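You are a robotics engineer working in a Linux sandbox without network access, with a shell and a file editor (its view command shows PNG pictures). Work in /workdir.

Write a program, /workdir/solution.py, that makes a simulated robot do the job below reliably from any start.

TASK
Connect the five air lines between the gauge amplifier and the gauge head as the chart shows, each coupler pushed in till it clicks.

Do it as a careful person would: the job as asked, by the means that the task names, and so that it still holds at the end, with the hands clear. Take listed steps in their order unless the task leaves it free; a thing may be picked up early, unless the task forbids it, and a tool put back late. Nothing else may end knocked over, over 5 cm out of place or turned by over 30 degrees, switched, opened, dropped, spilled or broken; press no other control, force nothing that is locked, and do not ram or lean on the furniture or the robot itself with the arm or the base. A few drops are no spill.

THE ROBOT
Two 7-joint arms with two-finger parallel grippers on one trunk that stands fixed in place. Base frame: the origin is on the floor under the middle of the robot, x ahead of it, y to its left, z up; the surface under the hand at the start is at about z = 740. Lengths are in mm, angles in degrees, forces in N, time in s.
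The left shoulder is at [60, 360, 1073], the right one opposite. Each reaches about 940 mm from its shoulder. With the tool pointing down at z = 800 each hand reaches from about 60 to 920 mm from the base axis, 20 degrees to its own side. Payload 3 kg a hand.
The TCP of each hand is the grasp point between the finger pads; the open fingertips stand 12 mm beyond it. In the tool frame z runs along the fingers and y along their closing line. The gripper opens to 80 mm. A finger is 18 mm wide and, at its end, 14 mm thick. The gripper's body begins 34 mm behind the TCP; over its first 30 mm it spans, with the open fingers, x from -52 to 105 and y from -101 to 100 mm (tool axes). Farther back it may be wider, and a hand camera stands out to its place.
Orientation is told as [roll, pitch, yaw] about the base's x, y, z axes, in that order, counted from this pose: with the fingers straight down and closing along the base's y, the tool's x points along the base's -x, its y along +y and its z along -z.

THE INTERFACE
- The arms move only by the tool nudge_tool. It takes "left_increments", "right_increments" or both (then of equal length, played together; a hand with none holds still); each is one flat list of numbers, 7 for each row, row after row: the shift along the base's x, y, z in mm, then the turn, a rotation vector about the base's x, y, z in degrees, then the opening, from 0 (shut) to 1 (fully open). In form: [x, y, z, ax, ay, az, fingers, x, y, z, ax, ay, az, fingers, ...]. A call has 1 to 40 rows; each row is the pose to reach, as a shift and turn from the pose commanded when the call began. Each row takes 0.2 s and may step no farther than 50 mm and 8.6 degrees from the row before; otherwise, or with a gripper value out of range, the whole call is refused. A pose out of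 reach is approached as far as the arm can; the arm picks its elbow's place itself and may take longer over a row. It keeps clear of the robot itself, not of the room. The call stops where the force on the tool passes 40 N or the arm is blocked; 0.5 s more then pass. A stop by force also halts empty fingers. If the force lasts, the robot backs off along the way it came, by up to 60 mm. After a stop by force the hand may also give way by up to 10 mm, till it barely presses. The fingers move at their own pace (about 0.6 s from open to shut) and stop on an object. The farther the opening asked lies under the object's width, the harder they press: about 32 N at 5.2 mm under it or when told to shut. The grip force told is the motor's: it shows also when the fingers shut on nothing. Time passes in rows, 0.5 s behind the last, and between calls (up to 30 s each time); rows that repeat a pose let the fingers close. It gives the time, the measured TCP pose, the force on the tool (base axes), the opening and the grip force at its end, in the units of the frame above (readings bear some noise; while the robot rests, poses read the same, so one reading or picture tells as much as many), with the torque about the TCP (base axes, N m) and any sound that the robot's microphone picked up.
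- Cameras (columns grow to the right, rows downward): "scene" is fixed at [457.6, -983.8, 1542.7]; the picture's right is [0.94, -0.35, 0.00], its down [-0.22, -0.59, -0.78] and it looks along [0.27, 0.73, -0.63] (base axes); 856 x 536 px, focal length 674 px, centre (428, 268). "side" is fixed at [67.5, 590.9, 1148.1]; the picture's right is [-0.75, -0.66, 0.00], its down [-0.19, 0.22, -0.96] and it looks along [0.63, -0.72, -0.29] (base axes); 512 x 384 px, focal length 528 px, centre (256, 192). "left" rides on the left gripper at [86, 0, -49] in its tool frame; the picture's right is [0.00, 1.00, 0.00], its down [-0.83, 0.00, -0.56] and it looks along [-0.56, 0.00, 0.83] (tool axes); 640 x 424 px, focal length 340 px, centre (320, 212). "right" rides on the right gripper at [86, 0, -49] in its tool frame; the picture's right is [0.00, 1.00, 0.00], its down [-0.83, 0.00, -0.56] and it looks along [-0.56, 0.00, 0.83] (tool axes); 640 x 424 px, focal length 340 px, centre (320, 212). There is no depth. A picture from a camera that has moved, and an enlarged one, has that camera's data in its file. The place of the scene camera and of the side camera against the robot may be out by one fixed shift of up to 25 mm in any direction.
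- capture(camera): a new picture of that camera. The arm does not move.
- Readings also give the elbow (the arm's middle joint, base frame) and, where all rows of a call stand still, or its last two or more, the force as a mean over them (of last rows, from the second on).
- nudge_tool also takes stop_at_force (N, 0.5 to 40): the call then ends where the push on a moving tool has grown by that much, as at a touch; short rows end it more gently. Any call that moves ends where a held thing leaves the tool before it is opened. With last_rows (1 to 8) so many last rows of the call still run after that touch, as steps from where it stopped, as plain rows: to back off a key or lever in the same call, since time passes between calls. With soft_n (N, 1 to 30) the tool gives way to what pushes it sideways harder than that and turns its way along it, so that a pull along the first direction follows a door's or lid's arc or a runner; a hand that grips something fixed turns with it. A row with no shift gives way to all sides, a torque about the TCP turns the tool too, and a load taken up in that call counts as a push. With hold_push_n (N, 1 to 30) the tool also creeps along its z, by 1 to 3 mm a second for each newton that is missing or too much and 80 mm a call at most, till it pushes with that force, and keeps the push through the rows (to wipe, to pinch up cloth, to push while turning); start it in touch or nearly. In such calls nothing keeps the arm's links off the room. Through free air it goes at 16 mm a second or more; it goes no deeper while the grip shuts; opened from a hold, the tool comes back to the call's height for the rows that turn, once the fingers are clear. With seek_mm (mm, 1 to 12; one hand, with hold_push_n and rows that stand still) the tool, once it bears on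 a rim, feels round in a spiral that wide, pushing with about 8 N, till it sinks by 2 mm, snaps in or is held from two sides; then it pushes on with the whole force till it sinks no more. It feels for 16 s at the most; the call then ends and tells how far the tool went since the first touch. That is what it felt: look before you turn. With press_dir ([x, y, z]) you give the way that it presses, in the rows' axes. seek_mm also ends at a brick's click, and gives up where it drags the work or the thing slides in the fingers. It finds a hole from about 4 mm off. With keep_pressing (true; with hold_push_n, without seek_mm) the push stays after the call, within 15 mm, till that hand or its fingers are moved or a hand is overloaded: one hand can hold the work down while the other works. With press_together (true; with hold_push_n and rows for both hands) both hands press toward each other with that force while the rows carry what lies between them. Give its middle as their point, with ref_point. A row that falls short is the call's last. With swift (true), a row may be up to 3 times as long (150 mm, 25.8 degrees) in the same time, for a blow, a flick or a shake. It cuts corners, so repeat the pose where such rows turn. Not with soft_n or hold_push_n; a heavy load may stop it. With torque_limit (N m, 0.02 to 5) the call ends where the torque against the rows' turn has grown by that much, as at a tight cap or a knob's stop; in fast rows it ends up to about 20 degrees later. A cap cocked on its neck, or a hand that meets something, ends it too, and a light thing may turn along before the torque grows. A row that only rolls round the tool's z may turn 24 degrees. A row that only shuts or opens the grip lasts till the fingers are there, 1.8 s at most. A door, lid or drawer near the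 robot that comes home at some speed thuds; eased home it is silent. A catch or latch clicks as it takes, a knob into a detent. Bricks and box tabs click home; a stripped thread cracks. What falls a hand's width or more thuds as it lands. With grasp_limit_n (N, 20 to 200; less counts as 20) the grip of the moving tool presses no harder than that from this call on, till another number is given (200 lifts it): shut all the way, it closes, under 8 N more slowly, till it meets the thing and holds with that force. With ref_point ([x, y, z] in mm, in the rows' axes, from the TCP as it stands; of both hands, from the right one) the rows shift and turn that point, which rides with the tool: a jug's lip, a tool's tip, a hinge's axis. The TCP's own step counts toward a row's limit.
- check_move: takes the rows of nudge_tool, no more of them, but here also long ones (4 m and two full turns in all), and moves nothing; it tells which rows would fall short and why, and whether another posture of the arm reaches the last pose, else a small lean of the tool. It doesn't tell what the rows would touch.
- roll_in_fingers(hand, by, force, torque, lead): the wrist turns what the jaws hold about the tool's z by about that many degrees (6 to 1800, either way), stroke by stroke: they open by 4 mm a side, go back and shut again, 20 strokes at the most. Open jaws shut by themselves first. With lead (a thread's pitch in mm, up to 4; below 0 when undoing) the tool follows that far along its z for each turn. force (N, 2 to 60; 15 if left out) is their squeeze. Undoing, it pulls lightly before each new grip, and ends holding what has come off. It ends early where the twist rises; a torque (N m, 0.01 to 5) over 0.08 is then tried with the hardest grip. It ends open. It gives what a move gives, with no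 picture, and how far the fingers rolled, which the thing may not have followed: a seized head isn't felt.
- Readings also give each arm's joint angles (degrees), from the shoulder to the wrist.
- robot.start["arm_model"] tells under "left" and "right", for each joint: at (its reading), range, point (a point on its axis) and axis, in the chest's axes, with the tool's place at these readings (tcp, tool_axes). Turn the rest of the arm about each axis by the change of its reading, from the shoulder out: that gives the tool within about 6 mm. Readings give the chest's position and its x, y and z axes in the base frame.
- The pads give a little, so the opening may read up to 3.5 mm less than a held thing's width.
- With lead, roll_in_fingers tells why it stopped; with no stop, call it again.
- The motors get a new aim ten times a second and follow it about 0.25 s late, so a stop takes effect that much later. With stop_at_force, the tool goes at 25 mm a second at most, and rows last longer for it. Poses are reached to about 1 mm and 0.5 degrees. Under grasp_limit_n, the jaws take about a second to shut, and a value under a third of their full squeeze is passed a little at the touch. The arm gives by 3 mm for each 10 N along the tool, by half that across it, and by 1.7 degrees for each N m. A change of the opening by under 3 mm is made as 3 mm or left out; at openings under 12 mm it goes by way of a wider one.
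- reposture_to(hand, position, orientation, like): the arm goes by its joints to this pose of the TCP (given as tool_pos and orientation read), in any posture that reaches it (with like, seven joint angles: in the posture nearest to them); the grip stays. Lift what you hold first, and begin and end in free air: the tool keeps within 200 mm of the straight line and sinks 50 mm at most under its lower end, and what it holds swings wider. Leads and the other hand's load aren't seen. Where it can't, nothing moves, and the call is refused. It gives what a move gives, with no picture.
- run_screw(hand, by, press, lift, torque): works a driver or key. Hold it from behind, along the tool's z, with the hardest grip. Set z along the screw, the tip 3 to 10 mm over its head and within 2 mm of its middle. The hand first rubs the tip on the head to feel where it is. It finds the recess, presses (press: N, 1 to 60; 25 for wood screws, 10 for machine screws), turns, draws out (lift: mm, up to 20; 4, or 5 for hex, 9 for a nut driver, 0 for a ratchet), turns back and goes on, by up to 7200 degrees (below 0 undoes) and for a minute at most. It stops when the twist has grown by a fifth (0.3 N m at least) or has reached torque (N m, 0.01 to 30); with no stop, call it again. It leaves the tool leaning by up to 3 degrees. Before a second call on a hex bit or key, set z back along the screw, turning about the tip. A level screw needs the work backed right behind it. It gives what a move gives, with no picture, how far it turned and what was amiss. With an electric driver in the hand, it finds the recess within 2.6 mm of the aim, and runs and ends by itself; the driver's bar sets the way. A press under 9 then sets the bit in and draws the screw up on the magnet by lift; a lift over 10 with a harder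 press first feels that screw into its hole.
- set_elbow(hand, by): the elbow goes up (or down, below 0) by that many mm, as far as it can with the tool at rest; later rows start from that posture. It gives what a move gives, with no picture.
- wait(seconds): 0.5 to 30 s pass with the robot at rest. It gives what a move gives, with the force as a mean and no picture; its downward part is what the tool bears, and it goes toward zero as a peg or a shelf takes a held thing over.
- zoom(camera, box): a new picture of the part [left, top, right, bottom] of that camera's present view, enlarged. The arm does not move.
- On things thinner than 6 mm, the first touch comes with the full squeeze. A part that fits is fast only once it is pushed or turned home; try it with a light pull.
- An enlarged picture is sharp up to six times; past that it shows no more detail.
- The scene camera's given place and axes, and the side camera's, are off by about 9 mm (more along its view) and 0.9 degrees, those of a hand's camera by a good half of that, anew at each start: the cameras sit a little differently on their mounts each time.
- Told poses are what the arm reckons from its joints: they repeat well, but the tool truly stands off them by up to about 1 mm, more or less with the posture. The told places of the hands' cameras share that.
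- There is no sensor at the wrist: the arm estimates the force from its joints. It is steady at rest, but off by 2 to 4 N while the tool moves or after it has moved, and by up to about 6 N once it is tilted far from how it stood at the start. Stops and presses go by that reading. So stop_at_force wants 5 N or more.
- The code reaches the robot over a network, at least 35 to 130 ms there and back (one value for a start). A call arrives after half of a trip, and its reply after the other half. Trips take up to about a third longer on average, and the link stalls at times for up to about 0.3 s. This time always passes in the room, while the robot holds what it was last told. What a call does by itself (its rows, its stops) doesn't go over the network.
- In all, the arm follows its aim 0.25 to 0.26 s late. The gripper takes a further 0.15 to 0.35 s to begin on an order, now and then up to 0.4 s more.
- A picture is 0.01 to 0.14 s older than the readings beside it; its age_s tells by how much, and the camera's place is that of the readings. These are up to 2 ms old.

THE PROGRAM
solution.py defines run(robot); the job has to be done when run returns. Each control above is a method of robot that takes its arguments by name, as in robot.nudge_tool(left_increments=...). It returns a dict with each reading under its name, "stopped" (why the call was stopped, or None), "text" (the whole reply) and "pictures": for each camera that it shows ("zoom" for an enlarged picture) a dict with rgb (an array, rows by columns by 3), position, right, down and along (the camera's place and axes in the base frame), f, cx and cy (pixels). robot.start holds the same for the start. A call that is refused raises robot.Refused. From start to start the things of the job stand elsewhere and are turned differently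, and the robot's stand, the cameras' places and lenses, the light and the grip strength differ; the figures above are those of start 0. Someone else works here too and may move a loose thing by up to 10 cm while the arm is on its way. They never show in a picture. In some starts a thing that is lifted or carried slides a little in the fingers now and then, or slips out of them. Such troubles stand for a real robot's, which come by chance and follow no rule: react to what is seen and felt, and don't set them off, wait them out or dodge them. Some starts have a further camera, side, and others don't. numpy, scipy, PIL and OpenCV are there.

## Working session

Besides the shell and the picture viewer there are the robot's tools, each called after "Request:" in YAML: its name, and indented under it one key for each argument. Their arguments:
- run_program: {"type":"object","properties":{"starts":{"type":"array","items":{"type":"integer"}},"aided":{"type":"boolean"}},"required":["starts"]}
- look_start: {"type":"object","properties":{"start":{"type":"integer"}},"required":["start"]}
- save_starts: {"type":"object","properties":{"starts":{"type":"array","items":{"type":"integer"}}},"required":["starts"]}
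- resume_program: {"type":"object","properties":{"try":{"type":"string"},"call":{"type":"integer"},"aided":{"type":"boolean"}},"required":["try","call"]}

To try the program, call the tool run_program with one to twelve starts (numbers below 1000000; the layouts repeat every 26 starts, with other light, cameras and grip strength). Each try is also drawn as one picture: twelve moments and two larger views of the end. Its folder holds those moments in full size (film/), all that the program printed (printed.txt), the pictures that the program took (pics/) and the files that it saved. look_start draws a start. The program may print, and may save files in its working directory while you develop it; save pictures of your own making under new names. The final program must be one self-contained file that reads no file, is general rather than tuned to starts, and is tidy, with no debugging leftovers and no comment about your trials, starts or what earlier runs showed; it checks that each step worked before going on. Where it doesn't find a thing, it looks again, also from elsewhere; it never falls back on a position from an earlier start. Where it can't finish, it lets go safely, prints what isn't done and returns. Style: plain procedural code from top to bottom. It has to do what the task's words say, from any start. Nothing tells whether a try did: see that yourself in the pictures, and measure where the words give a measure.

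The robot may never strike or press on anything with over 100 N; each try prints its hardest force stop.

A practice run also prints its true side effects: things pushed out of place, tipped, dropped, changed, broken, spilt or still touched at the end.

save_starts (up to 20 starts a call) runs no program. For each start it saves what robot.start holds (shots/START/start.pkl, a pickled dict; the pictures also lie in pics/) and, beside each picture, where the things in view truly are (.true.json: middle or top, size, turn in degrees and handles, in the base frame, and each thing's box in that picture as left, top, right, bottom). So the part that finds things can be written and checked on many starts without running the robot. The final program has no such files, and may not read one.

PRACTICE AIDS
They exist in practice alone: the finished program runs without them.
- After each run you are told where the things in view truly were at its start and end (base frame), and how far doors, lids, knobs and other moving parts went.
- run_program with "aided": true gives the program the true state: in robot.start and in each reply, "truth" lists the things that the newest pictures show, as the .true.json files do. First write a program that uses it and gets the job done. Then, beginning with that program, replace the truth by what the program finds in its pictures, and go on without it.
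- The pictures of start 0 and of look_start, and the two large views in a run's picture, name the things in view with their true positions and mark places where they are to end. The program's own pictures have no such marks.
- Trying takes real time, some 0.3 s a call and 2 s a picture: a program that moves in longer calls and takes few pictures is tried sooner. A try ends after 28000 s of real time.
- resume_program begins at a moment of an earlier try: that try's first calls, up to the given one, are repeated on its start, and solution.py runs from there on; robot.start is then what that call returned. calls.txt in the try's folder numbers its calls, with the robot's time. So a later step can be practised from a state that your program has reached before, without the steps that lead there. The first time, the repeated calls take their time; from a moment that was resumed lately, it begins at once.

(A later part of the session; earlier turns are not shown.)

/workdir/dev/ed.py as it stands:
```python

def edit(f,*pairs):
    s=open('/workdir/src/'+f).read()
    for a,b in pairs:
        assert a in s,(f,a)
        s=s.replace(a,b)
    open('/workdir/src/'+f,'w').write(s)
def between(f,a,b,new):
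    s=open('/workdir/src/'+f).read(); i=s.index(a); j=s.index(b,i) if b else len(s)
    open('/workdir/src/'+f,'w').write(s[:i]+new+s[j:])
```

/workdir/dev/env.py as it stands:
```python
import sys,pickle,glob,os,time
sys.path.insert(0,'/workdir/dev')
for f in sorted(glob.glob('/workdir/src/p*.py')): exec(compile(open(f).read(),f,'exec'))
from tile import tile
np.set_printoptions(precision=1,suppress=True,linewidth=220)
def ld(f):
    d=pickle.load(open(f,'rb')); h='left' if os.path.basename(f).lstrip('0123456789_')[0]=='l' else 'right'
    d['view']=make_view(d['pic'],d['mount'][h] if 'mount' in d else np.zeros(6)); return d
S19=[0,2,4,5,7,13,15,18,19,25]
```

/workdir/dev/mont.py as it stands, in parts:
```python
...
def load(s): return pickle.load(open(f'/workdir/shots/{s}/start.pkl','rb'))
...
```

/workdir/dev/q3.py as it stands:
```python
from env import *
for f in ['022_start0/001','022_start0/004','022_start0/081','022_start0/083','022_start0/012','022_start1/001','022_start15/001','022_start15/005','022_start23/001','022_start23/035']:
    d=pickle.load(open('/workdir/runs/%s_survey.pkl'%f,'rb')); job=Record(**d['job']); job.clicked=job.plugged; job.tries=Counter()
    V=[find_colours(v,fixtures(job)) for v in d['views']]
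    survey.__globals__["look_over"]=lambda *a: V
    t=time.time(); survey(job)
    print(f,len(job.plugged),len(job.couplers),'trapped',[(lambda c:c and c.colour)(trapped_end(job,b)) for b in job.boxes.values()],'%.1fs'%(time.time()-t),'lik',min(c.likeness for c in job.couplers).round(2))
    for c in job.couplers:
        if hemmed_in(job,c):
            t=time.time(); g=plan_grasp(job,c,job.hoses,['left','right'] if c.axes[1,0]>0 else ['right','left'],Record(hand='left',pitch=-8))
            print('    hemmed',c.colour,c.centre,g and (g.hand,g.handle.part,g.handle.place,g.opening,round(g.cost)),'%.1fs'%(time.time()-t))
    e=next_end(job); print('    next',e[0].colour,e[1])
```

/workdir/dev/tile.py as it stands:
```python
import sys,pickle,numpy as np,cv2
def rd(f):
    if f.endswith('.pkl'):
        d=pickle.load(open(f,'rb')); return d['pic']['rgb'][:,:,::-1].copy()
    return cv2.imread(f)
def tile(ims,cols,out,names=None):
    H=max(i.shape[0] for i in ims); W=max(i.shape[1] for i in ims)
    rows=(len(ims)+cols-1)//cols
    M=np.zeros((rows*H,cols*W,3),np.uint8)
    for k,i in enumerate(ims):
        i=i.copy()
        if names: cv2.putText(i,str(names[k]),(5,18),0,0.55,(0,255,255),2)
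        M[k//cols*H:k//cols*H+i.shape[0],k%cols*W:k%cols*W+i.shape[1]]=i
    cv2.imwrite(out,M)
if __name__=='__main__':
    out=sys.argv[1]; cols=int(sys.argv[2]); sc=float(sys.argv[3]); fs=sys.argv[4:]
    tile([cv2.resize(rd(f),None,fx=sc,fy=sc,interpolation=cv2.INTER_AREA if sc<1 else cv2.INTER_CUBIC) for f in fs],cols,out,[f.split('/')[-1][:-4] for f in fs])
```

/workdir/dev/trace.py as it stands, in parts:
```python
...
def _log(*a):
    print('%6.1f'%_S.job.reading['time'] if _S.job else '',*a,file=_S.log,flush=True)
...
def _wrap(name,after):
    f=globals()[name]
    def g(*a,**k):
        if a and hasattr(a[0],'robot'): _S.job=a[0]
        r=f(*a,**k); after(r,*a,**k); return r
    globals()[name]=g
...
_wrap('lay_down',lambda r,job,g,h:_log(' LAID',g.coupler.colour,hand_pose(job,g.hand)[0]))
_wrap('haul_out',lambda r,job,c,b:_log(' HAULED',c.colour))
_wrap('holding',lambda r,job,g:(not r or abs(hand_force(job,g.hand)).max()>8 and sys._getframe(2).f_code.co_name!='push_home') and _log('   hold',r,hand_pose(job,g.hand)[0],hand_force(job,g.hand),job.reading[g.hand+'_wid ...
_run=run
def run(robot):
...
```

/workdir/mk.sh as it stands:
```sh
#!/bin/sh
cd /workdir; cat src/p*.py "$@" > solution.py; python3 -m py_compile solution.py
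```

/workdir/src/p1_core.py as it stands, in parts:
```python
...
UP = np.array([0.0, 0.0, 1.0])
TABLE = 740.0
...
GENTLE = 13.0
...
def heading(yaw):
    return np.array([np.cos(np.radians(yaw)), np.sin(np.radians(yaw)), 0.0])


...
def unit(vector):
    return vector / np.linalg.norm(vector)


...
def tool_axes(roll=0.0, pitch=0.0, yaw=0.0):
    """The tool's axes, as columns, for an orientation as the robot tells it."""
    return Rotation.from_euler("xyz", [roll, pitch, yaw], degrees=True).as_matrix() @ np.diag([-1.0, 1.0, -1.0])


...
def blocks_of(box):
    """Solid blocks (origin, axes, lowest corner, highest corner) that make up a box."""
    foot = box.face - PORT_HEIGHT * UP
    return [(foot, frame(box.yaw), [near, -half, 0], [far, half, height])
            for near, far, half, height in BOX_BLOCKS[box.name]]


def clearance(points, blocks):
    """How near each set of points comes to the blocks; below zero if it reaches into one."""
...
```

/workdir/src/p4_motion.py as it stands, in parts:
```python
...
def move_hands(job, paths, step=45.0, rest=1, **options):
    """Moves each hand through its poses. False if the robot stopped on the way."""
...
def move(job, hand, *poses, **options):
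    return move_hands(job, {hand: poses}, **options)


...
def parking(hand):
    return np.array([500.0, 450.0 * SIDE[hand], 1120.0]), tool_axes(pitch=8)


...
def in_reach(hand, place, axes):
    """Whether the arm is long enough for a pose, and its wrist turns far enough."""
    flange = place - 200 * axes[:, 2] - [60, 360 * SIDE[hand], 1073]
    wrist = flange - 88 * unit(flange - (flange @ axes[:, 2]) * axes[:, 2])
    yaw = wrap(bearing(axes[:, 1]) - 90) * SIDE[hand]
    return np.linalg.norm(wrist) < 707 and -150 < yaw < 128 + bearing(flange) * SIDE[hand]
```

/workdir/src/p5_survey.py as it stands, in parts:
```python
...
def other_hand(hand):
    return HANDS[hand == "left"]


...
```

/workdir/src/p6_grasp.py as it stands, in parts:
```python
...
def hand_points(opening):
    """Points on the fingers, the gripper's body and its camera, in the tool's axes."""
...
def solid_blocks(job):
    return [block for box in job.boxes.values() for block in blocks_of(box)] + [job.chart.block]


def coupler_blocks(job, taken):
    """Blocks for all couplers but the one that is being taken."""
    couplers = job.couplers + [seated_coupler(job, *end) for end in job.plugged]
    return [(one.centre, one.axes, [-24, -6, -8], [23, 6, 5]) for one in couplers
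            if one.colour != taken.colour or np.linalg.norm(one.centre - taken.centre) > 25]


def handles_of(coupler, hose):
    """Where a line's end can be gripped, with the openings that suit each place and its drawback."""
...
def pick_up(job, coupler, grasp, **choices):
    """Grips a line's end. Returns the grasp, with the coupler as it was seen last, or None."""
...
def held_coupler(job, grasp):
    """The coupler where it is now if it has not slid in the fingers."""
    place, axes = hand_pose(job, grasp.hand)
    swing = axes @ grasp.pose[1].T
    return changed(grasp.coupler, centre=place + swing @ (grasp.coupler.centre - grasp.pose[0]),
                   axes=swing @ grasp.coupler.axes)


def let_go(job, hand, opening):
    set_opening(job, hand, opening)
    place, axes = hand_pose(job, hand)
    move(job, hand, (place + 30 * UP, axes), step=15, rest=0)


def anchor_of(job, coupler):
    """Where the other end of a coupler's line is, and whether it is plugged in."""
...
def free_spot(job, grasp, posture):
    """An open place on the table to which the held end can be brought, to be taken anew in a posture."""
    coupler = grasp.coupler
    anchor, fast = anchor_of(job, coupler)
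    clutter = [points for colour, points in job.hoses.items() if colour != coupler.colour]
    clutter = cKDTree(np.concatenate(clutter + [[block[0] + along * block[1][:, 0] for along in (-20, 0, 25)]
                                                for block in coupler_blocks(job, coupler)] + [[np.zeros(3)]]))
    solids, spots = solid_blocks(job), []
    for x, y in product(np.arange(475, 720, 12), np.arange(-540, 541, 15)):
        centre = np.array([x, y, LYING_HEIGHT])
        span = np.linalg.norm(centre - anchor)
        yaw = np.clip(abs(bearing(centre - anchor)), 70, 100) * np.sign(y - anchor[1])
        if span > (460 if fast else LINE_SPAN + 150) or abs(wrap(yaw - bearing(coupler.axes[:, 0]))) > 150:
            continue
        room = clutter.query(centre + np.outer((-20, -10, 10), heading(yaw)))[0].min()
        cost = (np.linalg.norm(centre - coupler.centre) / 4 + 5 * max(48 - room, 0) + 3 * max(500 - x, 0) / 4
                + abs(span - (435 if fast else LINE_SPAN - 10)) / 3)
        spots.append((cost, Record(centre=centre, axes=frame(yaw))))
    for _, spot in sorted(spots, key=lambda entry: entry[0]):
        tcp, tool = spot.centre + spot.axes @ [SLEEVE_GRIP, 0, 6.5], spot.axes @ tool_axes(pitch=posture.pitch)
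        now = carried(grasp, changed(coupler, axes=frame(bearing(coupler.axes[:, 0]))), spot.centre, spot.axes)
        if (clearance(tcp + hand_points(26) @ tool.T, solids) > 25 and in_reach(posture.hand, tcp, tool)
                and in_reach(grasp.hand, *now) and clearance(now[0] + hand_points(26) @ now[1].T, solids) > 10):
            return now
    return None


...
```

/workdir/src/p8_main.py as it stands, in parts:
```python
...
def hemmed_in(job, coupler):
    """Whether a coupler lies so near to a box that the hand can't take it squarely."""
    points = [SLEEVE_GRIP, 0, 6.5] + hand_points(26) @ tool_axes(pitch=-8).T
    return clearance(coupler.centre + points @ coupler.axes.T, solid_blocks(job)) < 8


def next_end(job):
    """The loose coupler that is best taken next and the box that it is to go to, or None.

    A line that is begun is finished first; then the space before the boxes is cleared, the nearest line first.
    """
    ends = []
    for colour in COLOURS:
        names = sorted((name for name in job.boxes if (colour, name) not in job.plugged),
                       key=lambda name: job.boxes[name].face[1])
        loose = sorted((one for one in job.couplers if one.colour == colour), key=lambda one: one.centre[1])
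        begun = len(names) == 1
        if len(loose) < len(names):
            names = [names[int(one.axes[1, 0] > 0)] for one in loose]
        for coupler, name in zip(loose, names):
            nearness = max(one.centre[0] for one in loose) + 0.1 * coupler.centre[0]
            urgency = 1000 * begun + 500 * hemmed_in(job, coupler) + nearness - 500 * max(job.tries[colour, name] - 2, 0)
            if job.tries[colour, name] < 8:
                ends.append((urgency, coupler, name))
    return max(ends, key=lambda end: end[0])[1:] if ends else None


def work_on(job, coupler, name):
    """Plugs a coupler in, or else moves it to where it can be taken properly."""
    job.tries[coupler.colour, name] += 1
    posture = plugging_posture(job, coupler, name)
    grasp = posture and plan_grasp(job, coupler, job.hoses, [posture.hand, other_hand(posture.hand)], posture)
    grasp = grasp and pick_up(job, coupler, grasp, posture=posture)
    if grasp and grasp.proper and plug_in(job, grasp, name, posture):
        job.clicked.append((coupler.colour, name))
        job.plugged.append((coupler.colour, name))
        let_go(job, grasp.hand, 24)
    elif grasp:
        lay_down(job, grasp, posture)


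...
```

```bash
cd /workdir; cat > /tmp/e.py <<'EOF'
exec(open('/workdir/dev/ed.py').read())
edit('p8_main.py',('''def next_end(job):''','''def plan_rake(job, coupler, hand):
    """The pose in which the shut fingers stand between a box and the hose that leads to a coupler, or None."""
    solids, others = solid_blocks(job), coupler_blocks(job, coupler)
    box = min(job.boxes.values(), key=lambda box: clearance(coupler.centre[None], blocks_of(box)))
    tool = tool_axes(0, -15, box.yaw)
    for handle in handles_of(coupler, job.hoses[coupler.colour]):
        tcp = handle.place * [1, 1, 0] + 13 * heading(box.yaw) + (TABLE + 14.8) * UP
        points = tcp + hand_points(0) @ tool.T
        if (handle.part == "hose" and np.linalg.norm(tcp - coupler.centre) < 130 and in_reach(hand, tcp, tool)
                and abs(handle.axes[:, 0] @ heading(box.yaw)) < 0.5
                and clearance(points, solids) > 3 and clearance(points, others) > 3):
            return tcp, tool
    return None


def rake_out(job, hand, tcp, tool):
    """Sweeps a hose that lies too near to a box to be gripped toward the robot."""
    job.opening[hand] = 0
    swept = tcp + 85 * unit(tool[:, 0] * [1, 1, 0])
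    move_hands(job, {hand: [(tcp + 150 * UP, tool)], other_hand(hand): [parking(other_hand(hand))]})
    if move(job, hand, (tcp + 70 * UP, tool)):
        move(job, hand, (tcp, tool), step=5, stop_at_force=10)
        move(job, hand, (swept, tool), step=5, stop_at_force=GENTLE)
    let_go(job, hand, 4)


def next_end(job):'''),
('''    grasp = grasp and pick_up(job, coupler, grasp, posture=posture)
''','''    if posture and hemmed_in(job, coupler) and not (grasp and grasp.cost < 75):
        if rake := plan_rake(job, coupler, posture.hand):
            return rake_out(job, posture.hand, *rake)
    grasp = grasp and pick_up(job, coupler, grasp, posture=posture)
'''))
edit('p6_grasp.py',('''    coupler = grasp.coupler
    anchor, fast = anchor_of(job, coupler)''','''    coupler, here = grasp.coupler, held_coupler(job, grasp).centre
    anchor, fast = anchor_of(job, coupler)'''),("np.linalg.norm(centre - coupler.centre) / 4","np.linalg.norm(centre - here) / 4"))
s=open('/workdir/dev/trace.py').read()
s=s.replace("_wrap('haul_out'","_wrap('rake_out',lambda r,job,h,p,a:_log(' RAKED',h,p))\n_wrap('haul_out'")
open('/workdir/dev/trace.py','w').write(s)
EOF
python3 /tmp/e.py; ./mk.sh dev/trace.py; cd dev; sed -i "s/'%.1fs'%(time.time()-t))$/'%.1fs'%(time.time()-t),(plan_rake(job,c,'left') or [None])[0])/" q3.py; python3 q3.py | grep hemmed
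```

```text
    hemmed yellow [808.9 215.4 747.5] ('left', 'sleeve', array([805.9, 204.3, 747.5]), 26, 1) 0.0s None
    hemmed blue [691.3  59.2 747.5] ('left', 'sleeve', array([692.8,  47.8, 747.5]), 26, 38) 0.1s [711.6  20.3 754.8]
    hemmed blue [727.   61.  747.5] None 0.6s [738.4  20.5 754.8]
    hemmed blue [730.5  29.5 747.5] ('right', 'hose', array([ 670.5, -141.3,  742. ]), 16, 121) 0.4s [719.5 -81.8 754.8]
    hemmed blue [734.3 106.9 747.5] ('left', 'hose', array([685.2,  58.7, 742. ]), 24, 100) 0.4s [698.1  60.4 754.8]
    hemmed blue [751.1  94.2 747.5] None 0.1s None
    hemmed yellow [ 642.5 -185.5  747.5] ('right', 'boot', array([ 642.5, -167.5,  747.5]), 21, 55) 0.2s [ 659.2 -145.8  754.8]
    hemmed white [593.2 215.4 747.5] ('left', 'sleeve', array([591.7, 204. , 747.5]), 26, 20) 0.0s [602.5 178.7 754.8]
    hemmed yellow [ 678.1 -175.3  747.5] ('right', 'sleeve', array([ 679.6, -163.9,  747.5]), 26, 41) 0.1s [ 699.4 -135.2  754.8]
    hemmed blue [ 635.8 -207.6  747.5] ('right', 'sleeve', array([ 634.3, -196.2,  747.5]), 26, 17) 0.0s [ 645.6 -166.7  754.8]
    hemmed yellow [ 682.9 -157.4  747.5] ('right', 'sleeve', array([ 679.9, -146.3,  747.5]), 26, 41) 0.1s [ 687.6 -118.2  754.8]
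    hemmed blue [ 635.6 -208.1  747.5] ('right', 'sleeve', array([ 634.1, -196.7,  747.5]), 26, 17) 0.0s [ 646.  -167.9  754.8]
    hemmed white [694.4 112.6 747.5] ('left', 'boot', array([696.7,  94.7, 747.5]), 26, 34) 0.1s [717.   75.3 754.8]
```

```bash
cd /workdir; python3 - <<'EOF'
s=open('/workdir/dev/trace.py').read()
s=s.replace("_run=run","""_next=next_end
def next_end(job): return _next(job) if job.reading['time']<1150 else None
_run=run""")
open('/workdir/dev/trace.py','w').write(s)
EOF
./mk.sh dev/trace.py
```

```text
(no output)
```

Request:
run_program:
  starts: [26,30,31,33,39,41,45,51]
  aided: true

```text
start 26: the program ran to its end; ended at 58 s after 40 calls; force stops 0; side effects: none; picture: runs/023_start26/film.png
truly, at the start (base frame, mm): blue air line middle [714.0, -218.0, 743.0]; blue coupler middle [692.0, 59.0, 747.0], turned -175.0 degrees; blue coupler middle [736.0, -495.0, 747.0], turned -176.0 degrees; red air line middle [514.0, -148.0, 743.0]; red coupler middle [521.0, 130.0, 747.0], turned 179.0 degrees; red coupler middle [507.0, -426.0, 747.0], turned 179.0 degrees; yellow air line middle [740.0, -54.0, 744.0]; yellow coupler middle [805.0, 212.0, 747.0], turned 168.0 degrees; yellow coupler middle [586.0, -263.0, 751.0], turned 118.0 degrees; green air line middle [587.0, -110.0, 743.0]; green coupler middle [587.0, 168.0, 747.0], turned -180.0 degrees; green coupler middle [588.0, -388.0, 747.0], turned -180.0 degrees; white air line middle [647.0, -78.0, 743.0]; white coupler middle [657.0, 200.0, 747.0], turned 178.0 degrees; white coupler middle [638.0, -356.0, 747.0], turned 178.0 degrees; gauge amplifier middle [852.0, -19.0, 822.0], turned -79.0 degrees
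truly, at the end (base frame, mm): blue air line middle [714.0, -218.0, 743.0]; blue coupler middle [692.0, 59.0, 747.0], turned -175.0 degrees; blue coupler middle [736.0, -495.0, 747.0], turned -176.0 degrees; red air line middle [514.0, -148.0, 743.0]; red coupler middle [521.0, 130.0, 747.0], turned 179.0 degrees; red coupler middle [507.0, -426.0, 747.0], turned 179.0 degrees; yellow air line middle [740.0, -54.0, 744.0]; yellow coupler middle [805.0, 212.0, 747.0], turned 168.0 degrees; yellow coupler middle [586.0, -263.0, 751.0], turned 118.0 degrees; green air line middle [587.0, -110.0, 743.0]; green coupler middle [587.0, 168.0, 747.0], turned -180.0 degrees; green coupler middle [588.0, -388.0, 747.0], turned -180.0 degrees; white air line middle [647.0, -78.0, 743.0]; white coupler middle [657.0, 200.0, 747.0], turned 178.0 degrees; white coupler middle [638.0, -356.0, 747.0], turned 178.0 degrees
Stopped early: the ports could not be measured
Not done: the blue line is not connected to the amplifier.
Not done: the blue line is not connected to the gauge head.
Not done: the red line is not connected to the amplifier.
Not done: the red line is not connected to the gauge head.
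Not done: the yellow line is not connected to the amplifier.
Not done: the yellow line is not connected to the gauge head.
Not done: the green line is not connected to the amplifier.
Not done: the green line is not connected to the gauge head.
Not done: the white line is not connected to the amplifier.
Not done: the white line is not connected to the gauge head.
plugged 0 tries {} real 51

start 30: the program ran to its end; ended at 1161 s after 698 calls; force stops 0; side effects: none; picture: runs/023_start30/film.png
truly, at the start (base frame, mm): blue air line middle [631.0, 131.0, 743.0]; blue coupler middle [614.0, 408.0, 747.0], turned -176.0 degrees; blue coupler middle [649.0, -146.0, 747.0], turned -176.0 degrees; red air line middle [481.0, -52.0, 743.0]; red coupler middle [479.0, 226.0, 747.0], turned -179.0 degrees; red coupler middle [484.0, -330.0, 747.0], turned -180.0 degrees; yellow air line middle [680.0, -74.0, 743.0]; yellow coupler middle [646.0, 202.0, 747.0], turned -174.0 degrees; yellow coupler middle [722.0, -347.0, 747.0], turned -171.0 degrees; green air line middle [537.0, -44.0, 743.0]; green coupler middle [541.0, 234.0, 747.0], turned 179.0 degrees; green coupler middle [534.0, -322.0, 747.0], turned 179.0 degrees; white air line middle [501.0, 114.0, 743.0]; white coupler middle [496.0, 392.0, 747.0], turned -179.0 degrees; white coupler middle [507.0, -164.0, 747.0], turned -179.0 degrees; gauge head middle [803.0, -150.0, 797.0], turned -98.0 degrees
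truly, at the end (base frame, mm): blue air line middle [638.0, 57.0, 752.0]; blue coupler middle [711.0, 219.0, 768.0], turned 94.0 degrees; blue coupler middle [707.0, -137.0, 771.0], turned -98.0 degrees; red air line middle [599.0, -21.0, 757.0]; red coupler middle [714.0, 175.0, 768.0], turned 95.0 degrees; red coupler middle [695.0, -224.0, 771.0], turned -98.0 degrees; yellow air line middle [625.0, -91.0, 744.0]; yellow coupler middle [503.0, 157.0, 748.0], turned -162.0 degrees; yellow coupler middle [720.0, -345.0, 749.0], turned -158.0 degrees; green air line middle [578.0, -36.0, 751.0]; green coupler middle [721.0, 87.0, 768.0], turned 95.0 degrees; green coupler middle [701.0, -180.0, 771.0], turned -98.0 degrees; white air line middle [578.0, -18.0, 752.0]; white coupler middle [725.0, 44.0, 768.0], turned 94.0 degrees; white coupler middle [713.0, -93.0, 770.0], turned -98.0 degrees; gauge amplifier middle [805.0, 138.0, 820.0], turned -85.0 degrees
Not done: the red line is not connected to the amplifier.
Not done: the yellow line is not connected to the amplifier.
Not done: the yellow line is not connected to the gauge head.
Not done: the green line is not connected to the amplifier.
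Not done: the white line is not connected to the amplifier.
Not done: the white line is not connected to the gauge head.
plugged 4 tries {'yg': 8, 'ya': 6, 'bg': 2, 'ga': 5, 'wg': 3, 'wa': 4, 'ra': 5} real 1690

start 31: the program ran to its end; ended at 1167 s after 649 calls; force stops 0; side effects: none; picture: runs/023_start31/film.png
truly, at the start (base frame, mm): blue air line middle [768.0, 81.0, 744.0]; blue coupler middle [835.0, 350.0, 747.0], turned 167.0 degrees; blue coupler middle [703.0, -188.0, 747.0], turned 160.0 degrees; red air line middle [470.0, -74.0, 743.0]; red coupler middle [477.0, 204.0, 747.0], turned 179.0 degrees; red coupler middle [463.0, -352.0, 747.0], turned 179.0 degrees; yellow air line middle [730.0, -137.0, 743.0]; yellow coupler middle [725.0, 141.0, 747.0], turned 178.0 degrees; yellow coupler middle [726.0, -415.0, 747.0], turned -180.0 degrees; green air line middle [632.0, -154.0, 743.0]; green coupler middle [651.0, 124.0, 747.0], turned 176.0 degrees; green coupler middle [615.0, -431.0, 747.0], turned 176.0 degrees; white air line middle [619.0, -28.0, 743.0]; white coupler middle [662.0, 247.0, 747.0], turned 171.0 degrees; white coupler middle [577.0, -303.0, 747.0], turned 171.0 degrees; gauge head middle [825.0, -185.0, 795.0], turned -90.0 degrees
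truly, at the end (base frame, mm): blue air line middle [646.0, 98.0, 744.0]; blue coupler middle [701.0, 330.0, 748.0], turned 115.0 degrees; blue coupler middle [631.0, -167.0, 748.0], turned 173.0 degrees; red air line middle [551.0, -28.0, 745.0]; red coupler middle [571.0, 242.0, 747.0], turned 168.0 degrees; red coupler middle [488.0, -283.0, 748.0], turned 145.0 degrees; yellow air line middle [649.0, -49.0, 758.0]; yellow coupler middle [773.0, 81.0, 768.0], turned 89.0 degrees; yellow coupler middle [727.0, -97.0, 768.0], turned -90.0 degrees; green air line middle [638.0, -42.0, 750.0]; green coupler middle [773.0, 124.0, 767.0], turned -87.0 degrees; green coupler middle [728.0, -229.0, 768.0], turned 88.0 degrees; white air line middle [617.0, -60.0, 750.0]; white coupler middle [773.0, 37.0, 768.0], turned 90.0 degrees; white coupler middle [728.0, -185.0, 768.0], turned -90.0 degrees
Not done: the blue line is not connected to the amplifier.
Not done: the blue line is not connected to the gauge head.
Not done: the red line is not connected to the amplifier.
Not done: the red line is not connected to the gauge head.
Not done: the yellow line is not connected to the amplifier.
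Not done: the yellow line is not connected to the gauge head.
Not done: the green line is not connected to the amplifier.
Not done: the white line is not connected to the amplifier.
Not done: the white line is not connected to the gauge head.
plugged 1 tries {'ya': 4, 'yg': 4, 'bg': 4, 'wa': 4, 'wg': 4, 'ba': 3, 'ga': 6, 'ra': 2} real 1962

start 33: the program ran to its end; ended at 952 s after 551 calls; force stops 0; side effects: none; picture: runs/023_start33/film.png
truly, at the start (base frame, mm): blue air line middle [654.0, 46.0, 744.0]; blue coupler middle [703.0, 319.0, 747.0], turned 169.0 degrees; blue coupler middle [604.0, -225.0, 747.0], turned 169.0 degrees; red air line middle [475.0, -55.0, 743.0]; red coupler middle [468.0, 223.0, 747.0], turned -179.0 degrees; red coupler middle [483.0, -333.0, 747.0], turned -179.0 degrees; yellow air line middle [737.0, -87.0, 743.0]; yellow coupler middle [722.0, 189.0, 747.0], turned 176.0 degrees; yellow coupler middle [780.0, -361.0, 747.0], turned -172.0 degrees; green air line middle [632.0, -97.0, 743.0]; green coupler middle [642.0, 178.0, 747.0], turned 173.0 degrees; green coupler middle [625.0, -374.0, 747.0], turned 178.0 degrees; white air line middle [631.0, -109.0, 744.0]; white coupler middle [569.0, 162.0, 747.0], turned -167.0 degrees; white coupler middle [695.0, -379.0, 747.0], turned -167.0 degrees; gauge amplifier middle [802.0, 96.0, 820.0], turned -93.0 degrees
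truly, at the end (base frame, mm): blue air line middle [583.0, 8.0, 749.0]; blue coupler middle [720.0, 188.0, 768.0], turned 88.0 degrees; blue coupler middle [654.0, -193.0, 771.0], turned -88.0 degrees; red air line middle [600.0, -63.0, 771.0]; red coupler middle [717.0, 144.0, 768.0], turned 88.0 degrees; red coupler middle [657.0, -280.0, 770.0], turned -90.0 degrees; yellow air line middle [641.0, -72.0, 751.0]; yellow coupler middle [719.0, 130.0, 748.0], turned 173.0 degrees; yellow coupler middle [650.0, -105.0, 772.0], turned -87.0 degrees; green air line middle [560.0, -80.0, 750.0]; green coupler middle [713.0, 56.0, 768.0], turned 87.0 degrees; green coupler middle [655.0, -237.0, 771.0], turned -88.0 degrees; white air line middle [552.0, -85.0, 752.0]; white coupler middle [711.0, 12.0, 768.0], turned 85.0 degrees; white coupler middle [652.0, -149.0, 772.0], turned -89.0 degrees; gauge head middle [751.0, -189.0, 797.0], turned -88.0 degrees
Not done: the yellow line is not connected to the amplifier.
plugged 9 tries {'ya': 8, 'bg': 3, 'ga': 2, 'gg': 4, 'yg': 4, 'wa': 2, 'rg': 5} real 1867

start 39: the program ran to its end; ended at 1176 s after 707 calls; force stops 0; side effects: air blue a on the floor; air blue b on the floor; picture: runs/023_start39/film.png
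truly, at the start (base frame, mm): blue air line middle [766.0, -21.0, 743.0]; blue coupler middle [746.0, 256.0, 747.0], turned -176.0 degrees; blue coupler middle [788.0, -299.0, 747.0], turned -174.0 degrees; red air line middle [527.0, 78.0, 743.0]; red coupler middle [543.0, 356.0, 747.0], turned 177.0 degrees; red coupler middle [512.0, -199.0, 747.0], turned 177.0 degrees; yellow air line middle [714.0, 148.0, 743.0]; yellow coupler middle [728.0, 425.0, 747.0], turned 177.0 degrees; yellow coupler middle [699.0, -130.0, 747.0], turned 177.0 degrees; green air line middle [572.0, -17.0, 743.0]; green coupler middle [589.0, 260.0, 747.0], turned 177.0 degrees; green coupler middle [556.0, -295.0, 747.0], turned 177.0 degrees; white air line middle [612.0, 137.0, 743.0]; white coupler middle [617.0, 415.0, 747.0], turned 179.0 degrees; white coupler middle [607.0, -141.0, 747.0], turned 179.0 degrees; gauge head middle [853.0, -73.0, 797.0], turned -89.0 degrees
truly, at the end (base frame, mm): blue air line middle [514.0, -14.0, 6.0]; blue coupler middle [389.0, -102.0, 8.0], turned -45.0 degrees; blue coupler middle [439.0, -2.0, 8.0], turned 49.0 degrees; red air line middle [604.0, 35.0, 751.0]; red coupler middle [764.0, 232.0, 768.0], turned 94.0 degrees; red coupler middle [610.0, -131.0, 768.0], turned -80.0 degrees; yellow air line middle [580.0, 54.0, 753.0]; yellow coupler middle [767.0, 188.0, 768.0], turned 93.0 degrees; yellow coupler middle [597.0, -44.0, 768.0], turned -78.0 degrees; green air line middle [585.0, -9.0, 749.0]; green coupler middle [769.0, 144.0, 768.0], turned 93.0 degrees; green coupler middle [619.0, -173.0, 768.0], turned -81.0 degrees; white air line middle [548.0, 57.0, 699.0]; white coupler middle [771.0, 100.0, 768.0], turned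 93.0 degrees; white coupler middle [465.0, 30.0, 493.0], turned 84.0 degrees; gauge head middle [708.0, -113.0, 795.0], turned -80.0 degrees
Not done: the blue line is not connected to the amplifier.
Not done: the blue line is not connected to the gauge head.
Not done: the red line is not connected to the gauge head.
Not done: the white line is not connected to the gauge head.
plugged 6 tries {'ba': 2, 'ya': 5, 'yg': 6, 'gg': 2, 'rg': 8, 'bg': 3} real 2047

start 41: the program ran to its end; ended at 1081 s after 562 calls; force stops 0; side effects: none; picture: runs/023_start41/film.png
truly, at the start (base frame, mm): blue air line middle [622.0, 70.0, 743.0]; blue coupler middle [620.0, 348.0, 747.0], turned -180.0 degrees; blue coupler middle [635.0, -207.0, 747.0], turned -172.0 degrees; red air line middle [514.0, 70.0, 743.0]; red coupler middle [543.0, 347.0, 747.0], turned 173.0 degrees; red coupler middle [485.0, -207.0, 747.0], turned 174.0 degrees; yellow air line middle [737.0, 94.0, 743.0]; yellow coupler middle [802.0, 365.0, 747.0], turned 165.0 degrees; yellow coupler middle [675.0, -178.0, 747.0], turned 169.0 degrees; green air line middle [578.0, -72.0, 743.0]; green coupler middle [513.0, 196.0, 749.0], turned -176.0 degrees; green coupler middle [642.0, -341.0, 747.0], turned -171.0 degrees; white air line middle [597.0, -58.0, 745.0]; white coupler middle [601.0, 214.0, 747.0], turned -170.0 degrees; white coupler middle [560.0, -331.0, 747.0], turned 175.0 degrees; gauge head middle [825.0, -135.0, 795.0], turned -90.0 degrees
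truly, at the end (base frame, mm): blue air line middle [599.0, 15.0, 750.0]; blue coupler middle [716.0, 193.0, 773.0], turned 101.0 degrees; blue coupler middle [727.0, -135.0, 767.0], turned -90.0 degrees; red air line middle [612.0, -41.0, 756.0]; red coupler middle [725.0, 150.0, 773.0], turned 102.0 degrees; red coupler middle [728.0, -223.0, 768.0], turned -90.0 degrees; yellow air line middle [735.0, 93.0, 745.0]; yellow coupler middle [792.0, 354.0, 751.0], turned 137.0 degrees; yellow coupler middle [681.0, -179.0, 748.0], turned 169.0 degrees; green air line middle [600.0, -71.0, 752.0]; green coupler middle [742.0, 64.0, 773.0], turned 101.0 degrees; green coupler middle [728.0, -179.0, 768.0], turned -90.0 degrees; white air line middle [600.0, -54.0, 752.0]; white coupler middle [751.0, 21.0, 773.0], turned 101.0 degrees; white coupler middle [728.0, -91.0, 768.0], turned -90.0 degrees
Not done: the yellow line is not connected to the amplifier.
Not done: the yellow line is not connected to the gauge head.
plugged 8 tries {'ya': 8, 'yg': 8, 'bg': 2, 'ba': 2, 'ga': 4} real 1692

start 45: the program ran to its end; ended at 1058 s after 529 calls; force stops 0; side effects: none; picture: runs/023_start45/film.png
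truly, at the start (base frame, mm): blue air line middle [655.0, -26.0, 743.0]; blue coupler middle [707.0, 247.0, 747.0], turned 171.0 degrees; blue coupler middle [606.0, -299.0, 747.0], turned 169.0 degrees; red air line middle [491.0, -114.0, 743.0]; red coupler middle [498.0, 164.0, 747.0], turned 179.0 degrees; red coupler middle [484.0, -392.0, 747.0], turned 179.0 degrees; yellow air line middle [692.0, -183.0, 743.0]; yellow coupler middle [659.0, 94.0, 748.0], turned -178.0 degrees; yellow coupler middle [725.0, -459.0, 747.0], turned -174.0 degrees; green air line middle [564.0, -212.0, 743.0]; green coupler middle [551.0, 65.0, 747.0], turned -177.0 degrees; green coupler middle [578.0, -490.0, 747.0], turned -177.0 degrees; white air line middle [585.0, -22.0, 743.0]; white coupler middle [608.0, 255.0, 747.0], turned 175.0 degrees; white coupler middle [539.0, -295.0, 748.0], turned 159.0 degrees; gauge head middle [789.0, -235.0, 797.0], turned -91.0 degrees
truly, at the end (base frame, mm): blue air line middle [588.0, -45.0, 750.0]; blue coupler middle [709.0, 115.0, 768.0], turned 88.0 degrees; blue coupler middle [692.0, -234.0, 767.0], turned -90.0 degrees; red air line middle [594.0, -128.0, 756.0]; red coupler middle [707.0, 71.0, 768.0], turned 89.0 degrees; red coupler middle [692.0, -322.0, 768.0], turned -91.0 degrees; yellow air line middle [601.0, -93.0, 752.0]; yellow coupler middle [706.0, 27.0, 768.0], turned -92.0 degrees; yellow coupler middle [693.0, -146.0, 768.0], turned -90.0 degrees; green air line middle [564.0, -144.0, 751.0]; green coupler middle [704.0, -17.0, 768.0], turned 88.0 degrees; green coupler middle [692.0, -278.0, 768.0], turned -90.0 degrees; white air line middle [566.0, -112.0, 750.0]; white coupler middle [703.0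, -61.0, 768.0], turned 88.0 degrees; white coupler middle [693.0, -190.0, 768.0], turned -90.0 degrees
plugged 10 tries {'bg': 6, 'ba': 4, 'ya': 5, 'wg': 2, 'yg': 3, 'ga': 2} real 2058

start 51: the program ran to its end; ended at 775 s after 410 calls; force stops 0; side effects: none; picture: runs/023_start51/film.png
truly, at the start (base frame, mm): blue air line middle [674.0, -152.0, 743.0]; blue coupler middle [698.0, 125.0, 747.0], turned 175.0 degrees; blue coupler middle [651.0, -429.0, 747.0], turned 175.0 degrees; red air line middle [467.0, -3.0, 743.0]; red coupler middle [474.0, 275.0, 747.0], turned 179.0 degrees; red coupler middle [460.0, -281.0, 747.0], turned 179.0 degrees; yellow air line middle [757.0, 22.0, 743.0]; yellow coupler middle [813.0, 294.0, 747.0], turned 169.0 degrees; yellow coupler middle [710.0, -252.0, 747.0], turned 170.0 degrees; green air line middle [548.0, 31.0, 743.0]; green coupler middle [522.0, 298.0, 747.0], turned -157.0 degrees; green coupler middle [523.0, -242.0, 747.0], turned 179.0 degrees; white air line middle [541.0, -59.0, 744.0]; white coupler middle [512.0, 216.0, 747.0], turned -174.0 degrees; white coupler middle [555.0, -335.0, 747.0], turned -175.0 degrees; gauge head middle [825.0, -185.0, 795.0], turned -90.0 degrees
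truly, at the end (base frame, mm): blue air line middle [609.0, -11.0, 749.0]; blue coupler middle [712.0, 183.0, 768.0], turned 96.0 degrees; blue coupler middle [728.0, -185.0, 768.0], turned -90.0 degrees; red air line middle [623.0, -70.0, 756.0]; red coupler middle [717.0, 140.0, 768.0], turned 96.0 degrees; red coupler middle [728.0, -273.0, 768.0], turned -90.0 degrees; yellow air line middle [659.0, -29.0, 748.0]; yellow coupler middle [722.0, 96.0, 768.0], turned 96.0 degrees; yellow coupler middle [728.0, -97.0, 768.0], turned -90.0 degrees; green air line middle [597.0, -79.0, 750.0]; green coupler middle [727.0, 52.0, 768.0], turned 96.0 degrees; green coupler middle [728.0, -229.0, 768.0], turned -90.0 degrees; white air line middle [586.0, -76.0, 750.0]; white coupler middle [727.0, 8.0, 768.0], turned 96.0 degrees; white coupler middle [728.0, -141.0, 768.0], turned -90.0 degrees
Not done: the white line is not connected to the amplifier.
plugged 9 tries {'yg': 2, 'ba': 3, 'wa': 8} real 1428
```

```bash
cd /workdir; cat runs/023_start26/log.txt; cat > dev/lg.sh <<'EOF'
#!/bin/bash
# lg.sh RUN [from] [to]
awk -v a=${2:-0} -v b=${3:-99999} '$1>=a && $1<=b' /workdir/runs/$1/log.txt | grep -v "fit #\|depth\|posture\|TEXT heard: snap" | awk '/ plan /{p=$0;next} / pick /{if(p)print p;p=""} /SURVEY/{if(p)print p;p=""} {print}' | sed 's/array//g; s/(the readings are from.*\[(/ [(/; s/the force on the tool/F/; s/  */ /g; s/|[0-9.]*)/)/g; s/gauge head/head/; s/amplifier/amp/' | cut -c1-${W:-200}
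EOF
chmod +x dev/lg.sh; dev/lg.sh 023_start30 0 560
```

```text
  19.8 box amplifier False [778. -34. 768.] 10.5 0.0
  38.0 box amplifier False [778. -34. 768.] 10.5 0.0
  56.0 box amplifier False [778. -34. 768.] 10.5 0.0
 20.2 box head True [ 719. -139.3 772. ] -8.1 -0.1
 34.3 box amp True [732.6 133.7 768.2] 4.3 0.1
 38.2 chart [('b', 0, 2), ('r', 1, 4), ('y', 2, 0), ('g', 3, 3), ('w', 4, 1)]
 40.3 SURVEY #1 call 30 0 in; b(614,409,97) b(648,-147,-90) g(542,235,89) g(537,-324,-90) r(486,-332,-90) r(482,226,89) w(498,394,89) w(508,-164,-90) y(725,-348,-75) y(650,203,89)
 47.3 plan right sleeve rpy [ -0. 19. -81.] z 755.1 open 26 cost 15 
 52.5 pick yellow width 13.5 z 755.1
 52.5 STOP call 38 stopped in row 5 (right hand): F changed by as much as was asked; the commanded [(([ 680.6, -325.8, 780.3]), ([ 0.9, 3.8, -3.3]))]
 58.6 hold True [ 719.2 -332.7 783. ] [-2.9 8.4 -5.7] 13.5
 63.5 LAID yellow [ 720.8 -338.6 788.6]
 67.3 SURVEY #4 call 45 0 in; b(615,409,97) b(650,-146,-90) g(544,235,89) g(534,-323,-97) r(483,227,89) r(486,-332,-90) w(498,394,89) w(509,-164,-90) y(721,-348,-75) y(650,204,89)
 74.1 plan right sleeve rpy [ -0. 12. -76.] z 755.7 open 26 cost 14 
 79.3 pick yellow width 13.5 z 755.5
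 79.3 STOP call 53 stopped in row 4 (right hand): F changed by as much as was asked; the commanded [(([ 686.4, -327.8, 780.5]), ([ 2. , 4.2, -4.1]))]
 84.5 hold True [ 714.1 -333.7 783.4] [-1.8 10.6 -6.4] 13.5
 89.4 LAID yellow [ 716.6 -339.1 789.9]
 93.1 SURVEY #7 call 60 0 in; b(614,410,97) b(648,-147,-90) g(536,-323,-90) g(544,235,89) r(483,227,89) r(486,-332,-90) w(496,393,97) w(508,-164,-90) y(718,-350,-75) y(650,204,89)
 100.0 plan right sleeve rpy [ -0. 12. -73.] z 755.8 open 26 cost 14 
 105.6 pick yellow width 13.5 z 756.4
 105.6 STOP call 68 stopped in row 4 (right hand): F changed by as much as was asked; the commanded [(([ 691.9, -327.4, 780.8]), ([ 1.3, 5.4, -4.7]))]
 110.2 hold True [ 713.2 -331.4 784.1] [-1. 12.1 -8.8] 13.5
 114.9 LAID yellow [ 714.5 -337.8 791. ]
 118.6 SURVEY #10 call 75 0 in; b(614,410,97) b(651,-147,-82) g(544,236,89) g(536,-323,-90) r(482,227,89) r(486,-332,-90) w(498,394,89) w(508,-164,-90) y(721,-349,-67) y(650,204,89)
 127.8 plan left body rpy [ -0. -0. -38.] z 756.8 open 42 cost 75 
 133.1 pick yellow width 13.2 z 757.5
 142.6 LAID yellow [587.9 159. 789.7]
 146.4 SURVEY #13 call 89 0 in; b(615,409,97) b(648,-147,-90) g(544,235,89) g(536,-324,-90) r(486,-332,-90) r(483,227,89) w(499,394,89) w(508,-165,-90) y(720,-349,-75) y(578,182,119)
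 154.1 plan right sleeve rpy [ 16. -2. -86.] z 760.1 open 26 cost 40 
 159.3 pick blue width 13.2 z 759.8
 168.7 LAID blue [591.6 -92.4 789.9]
 175.7 SURVEY #16 call 104 0 in; b(611,438,97) b(599,-104,-90) g(536,-324,-90) g(544,235,89) r(486,-332,-90) r(483,227,89) w(499,394,89) w(508,-164,-90) y(720,-348,-67) y(580,184,119)
 182.4 plan right sleeve rpy [ 0. 13. -71.] z 756.7 open 26 cost 14 
 187.6 pick yellow width 13.5 z 756.3
 187.6 STOP call 112 stopped in row 3 (right hand): F changed by as much as was asked; the commanded [(([ 702.5, -330.4, 778.3]), ([ 0. , 3.6, -4.1]))]
 191.3 hold True [ 712.7 -331.6 784.1] [-1. 10.3 -7.7] 13.5
 196.0 LAID yellow [ 713.7 -337.5 790.6]
 199.5 SURVEY #19 call 119 0 in; b(611,438,97) b(598,-104,-90) g(544,235,89) g(536,-323,-90) r(486,-332,-90) r(483,227,89) w(496,393,97) w(508,-164,-90) y(720,-349,-75) y(580,184,119)
 207.8 plan right sleeve rpy [ 0. -1. 126.] z 755.2 open 26 cost 12 
 213.0 pick yellow width 13.5 z 755.8
 221.5 LAID yellow [585.1 123.4 785.2]
 225.8 SURVEY #22 call 133 0 in; b(598,-104,-90) b(611,438,97) g(542,235,89) g(534,-323,-97) r(486,-330,-90) r(483,227,89) w(496,393,97) w(508,-164,-90) y(720,-348,-67) y(573,146,127)
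 234.1 plan right sleeve rpy [ 0. 4. 136.] z 754.1 open 26 cost 12 
 239.3 pick yellow width 13.5 z 754.3
 248.0 LAID yellow [597. 184. 786.7]
 252.2 SURVEY #25 call 147 0 in; b(599,-104,-90) b(611,438,97) g(542,236,89) g(533,-322,-97) r(483,227,89) r(486,-332,-90) w(498,394,89) w(508,-164,-90) y(720,-349,-75) y(598,195,97)
 260.2 plan left sleeve rpy [-0. -7. 96.] z 753.8 open 26 cost 1 proper
 265.5 pick blue width 13.5 z 754.1
 277.7 port #28 blue amp True [732.5 133.6 768.2]
 277.7 grip 13.5 (([-10.5, 0.2, 6.2]), 5.6)
 294.4 PLUG blue amp True
 300.7 SURVEY #30 call 170 1 in; b(588,-105,-90) g(536,-323,-90) g(542,235,89) r(486,-330,-90) r(483,227,89) w(499,394,89) w(508,-164,-90) y(720,-348,-67) y(598,193,97)
 308.4 plan right sleeve rpy [ 0. -6. -86.] z 754.7 open 26 cost 1 proper
 313.9 pick blue width 13.8 z 754.3
 321.5 port #33 blue head True [ 719.3 -139.5 772. ]
 321.5 grip 13.8 (([-10.7, 0.7, 5.4]), 4.9)
 338.3 PLUG blue head True
 344.6 SURVEY #35 call 193 2 in; g(544,236,89) g(534,-323,-97) r(483,227,89) r(486,-332,-90) w(496,393,97) w(508,-164,-90) y(721,-349,-67) y(599,194,105)
 352.3 plan left sleeve rpy [ 0. -7. 90.] z 753.7 open 26 cost 3 proper
 357.6 pick green width 13.5 z 753.9
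 369.0 port #38 green amp True [732.4 133.7 768.2]
 369.0 grip 13.5 (([-10.3, 0.2, 5.4]), 5.3)
 390.8 PLUG green amp True
 397.6 SURVEY #40 call 218 3 in; g(534,-323,-97) r(483,227,89) r(486,-332,-90) w(496,393,97) w(508,-163,-90) y(720,-348,-67) y(599,194,105)
 405.4 plan right sleeve rpy [ 0. -6. -92.] z 754.5 open 26 cost 1 proper
 410.6 pick green width 13.5 z 754.0
 421.7 port #43 green head True [ 719.4 -139.4 772. ]
 421.7 grip 13.5 (([-10.8, 0.5, 5.4]), 5.3)
 440.8 PLUG green head True
 446.9 SURVEY #45 call 242 4 in; r(486,-332,-90) r(483,227,89) w(496,393,97) w(506,-164,-90) y(721,-349,-67) y(599,194,105)
 454.3 plan right sleeve rpy [ -0. 1. -86.] z 756.8 open 26 cost 16 
 459.6 pick white width 13.5 z 756.9
 468.8 LAID white [ 557.4 -198.5 788.2]
 472.7 SURVEY #48 call 256 4 in; r(486,-332,-90) r(482,227,89) w(498,341,97) w(561,-211,-82) y(720,-349,-75) y(598,194,105)
 480.2 plan right sleeve rpy [ -0. -6. -83.] z 754.9 open 26 cost 1 proper
 485.6 pick white width 13.5 z 754.4
 495.8 port #51 white head True [ 719.8 -139.4 772. ]
 495.8 grip 13.5 (([-10.4, 0.4, 5.8]), 6.8)
 515.2 PLUG white head True
 521.8 SURVEY #53 call 280 5 in; r(482,227,89) r(486,-332,-90) w(497,352,97) y(720,-349,-75) y(599,194,105)
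 531.8 plan left sleeve rpy [ 0. -13. 95.] z 754.5 open 26 cost 4 proper
 537.1 pick white width 13.5 z 754.5
 554.4 port #56 white amp True [707.9 263. 768.2]
 554.4 grip 13.5 (([-11.2, 0. , 6.7]), 13.4)
```

```bash
cd /workdir; grep -H "port #" runs/023*/log.txt | awk '{print $1,$4,$5,$6,$7,$8,$9,$10,$11,$12}' | sed 's/runs.023_start//; s/.log.txt//; s/gauge //' | awk '{printf "%s | ", $0} NR%3==0{print ""}'; cd dev; cat > p1.py <<'EOF'
from env import *
ims=[];N=[]
for a in sys.argv[1:]:
    r,n=a.split('/'); d=pickle.load(open(glob.glob('/workdir/runs/%s/%03d_*.pkl'%(r,int(n)))[0],'rb'))
    for v in d['views'][-2:]: ims.append(cv2.resize(v.rgb[...,::-1],(640,424))); N.append(a[4:])
tile(ims,2,'/workdir/dev/v/s1.png',N)
EOF
python3 p1.py 023_start30/56 023_start30/38
```

```text
30: #28 blue amplifier True [732.5 133.6 768.2]   | 30: #33 blue head True [ 719.3 -139.5 772. | 30: #38 green amplifier True [732.4 133.7 768.2]   | 
30: #43 green head True [ 719.4 -139.4 772. | 30: #51 white head True [ 719.8 -139.4 772. | 30: #56 white amplifier True [707.9 263. 768.2]   | 
30: #61 white amplifier False [733.4 134.2 768.2]   | 30: #62 white amplifier True [731.3 132.8 768.2]   | 30: #67 red head True [ 719.4 -139.1 772. | 
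30: #72 red amplifier False [731.3 132.8 768.2]   | 30: #73 red amplifier False [731.3 132.8 768.2]   | 30: #74 red amplifier True [731.5 133. 768.2]   | 
31: #19 yellow head True [ 740.4 -184.3 769. | 31: #24 yellow amplifier True [778.6 82.2 767. ]  | 31: #33 white amplifier True [774.6 125. 767. ]  | 
31: #40 white head True [ 740.4 -228.4 769. | 31: #68 blue amplifier True [781.7 79.3 767. ]  | 31: #73 green head True [ 740.1 -184.4 769. | 
31: #78 green amplifier True [783.5 169.7 767. ]  | 31:1083.5 red amplifier False [786.1 82. 767. ]   | 31:1086.6 red amplifier False [786.1 82. 767. ]   | 
31:1090.5 red amplifier False [786.1 82. 767. ]   | 31:1130.4 red amplifier False [786.1 82. 767. ]   | 31:1133.6 red amplifier False [786.1 82. 767. ]   | 
31:1137.5 red amplifier False [786.1 82. 767. ]   | 33: #17 blue amplifier True [726.6 100.1 767.5]   | 33: #25 blue head True [ 656. -191.2 772.1] | 
33: #39 green amplifier True [726.4 100.5 767.5]   | 33: #47 green head True [ 656. -191.9 772.1] | 33: #55 white amplifier True [726.6 100.3 767.5]   | 
33: #60 white head True [ 655.5 -193.2 772.1] | 33: #65 red amplifier True [726.7 100.3 767.5]   | 33: #81 yellow head True [ 654.1 -193.1 772.1] | 
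33: #87 red head True [ 661.3 -190.9 772.1] | 39: #24 white amplifier True [780.3 189.9 767.9]   | 39: #35 green amplifier True [780. 189.8 767.9]   | 
39: #43 green head True [ 735.3 -130. 770.8] | 39: #48 red amplifier True [780. 189.8 767.9]   | 39: #56 red head True [708.2 -48. 770.8]  | 
39: #77 yellow amplifier True [780.2 189.1 767.9]   | 39:1109.5 yellow head True [ 651.5 -119.7 770.8]  | 41: #25 green head True [ 738.9 -135.2 768.4] | 
41: #36 green amplifier False [741.6 110.1 770.9]   | 41: #37 green amplifier False [741.6 110.1 770.9]   | 41: #38 green amplifier False [741.6 110.1 770.9]   | 
41: #42 green amplifier False [741.6 110.1 770.9]   | 41: #43 green amplifier True [743.9 109.3 770.9]   | 41: #48 blue amplifier True [741.9 109.4 770.9]   | 
41: #53 blue head True [ 738.5 -135. 768.4] | 41: #58 white amplifier True [744.5 110.6 770.9]   | 41: #63 white head False [ 738.6 -222.6 768.4] | 
41: #64 white head True [ 739.1 -134.7 768.4] | 41: #69 red amplifier True [743.2 109.4 770.9]   | 41: #74 red head True [ 739.4 -135.4 768.4] | 
45: #27 white amplifier False [720.6 72.1 767.1]   | 45: #28 white amplifier True [719.8 27.8 767.1]   | 45: #36 white head True [ 701.3 -233.3 768.5] | 
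45: #51 yellow head True [ 701.7 -233. 768.5] | 45: #59 yellow amplifier True [719.6 29.3 767.1]   | 45: #64 green head True [ 702. -231.7 768.5] | 
45: #72 green amplifier False [719.6 29.3 767.1]   | 45: #73 green amplifier True [720.1 27.9 767.1]   | 45: #78 red amplifier False [720.1 27.9 767.1]   | 
45: #79 red amplifier True [719.8 28.6 767.1]   | 45: #84 red head True [ 703.1 -232.6 768.5] | 45: #92 blue amplifier False [719.8 28.6 767.1]   | 
45: #93 blue amplifier False [719.8 28.6 767.1]   | 45: #94 blue amplifier True [720. 28.3 767.1]   | 45:1029.0 blue head True [ 705.2 -235. 768.5]  | 
51: #11 yellow head True [ 740.6 -185.1 768.8] | 51: #16 yellow amplifier True [752. 85.4 768. ]  | 51: #21 blue head True [ 740.6 -185.2 768.8] | 
51: #29 blue amplifier True [752.5 84.5 768. ]  | 51: #34 white head False [ 740.7 -229.1 768.8] | 51: #35 white head True [ 741.1 -185.2 768.8] | 
51: #40 white amplifier True [756.8 88.8 768. ]  | 51: #58 green head True [ 740.9 -185.2 768.8] | 51: #63 green amplifier False [728.5 142.1 768. ]  | 
51: #64 green amplifier True [732.6 98.6 768. ]  | 51: #69 red amplifier True [733.5 96.6 768. ]  | 51: #74 red head True [ 741.5 -185.6 768.8] | 
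```

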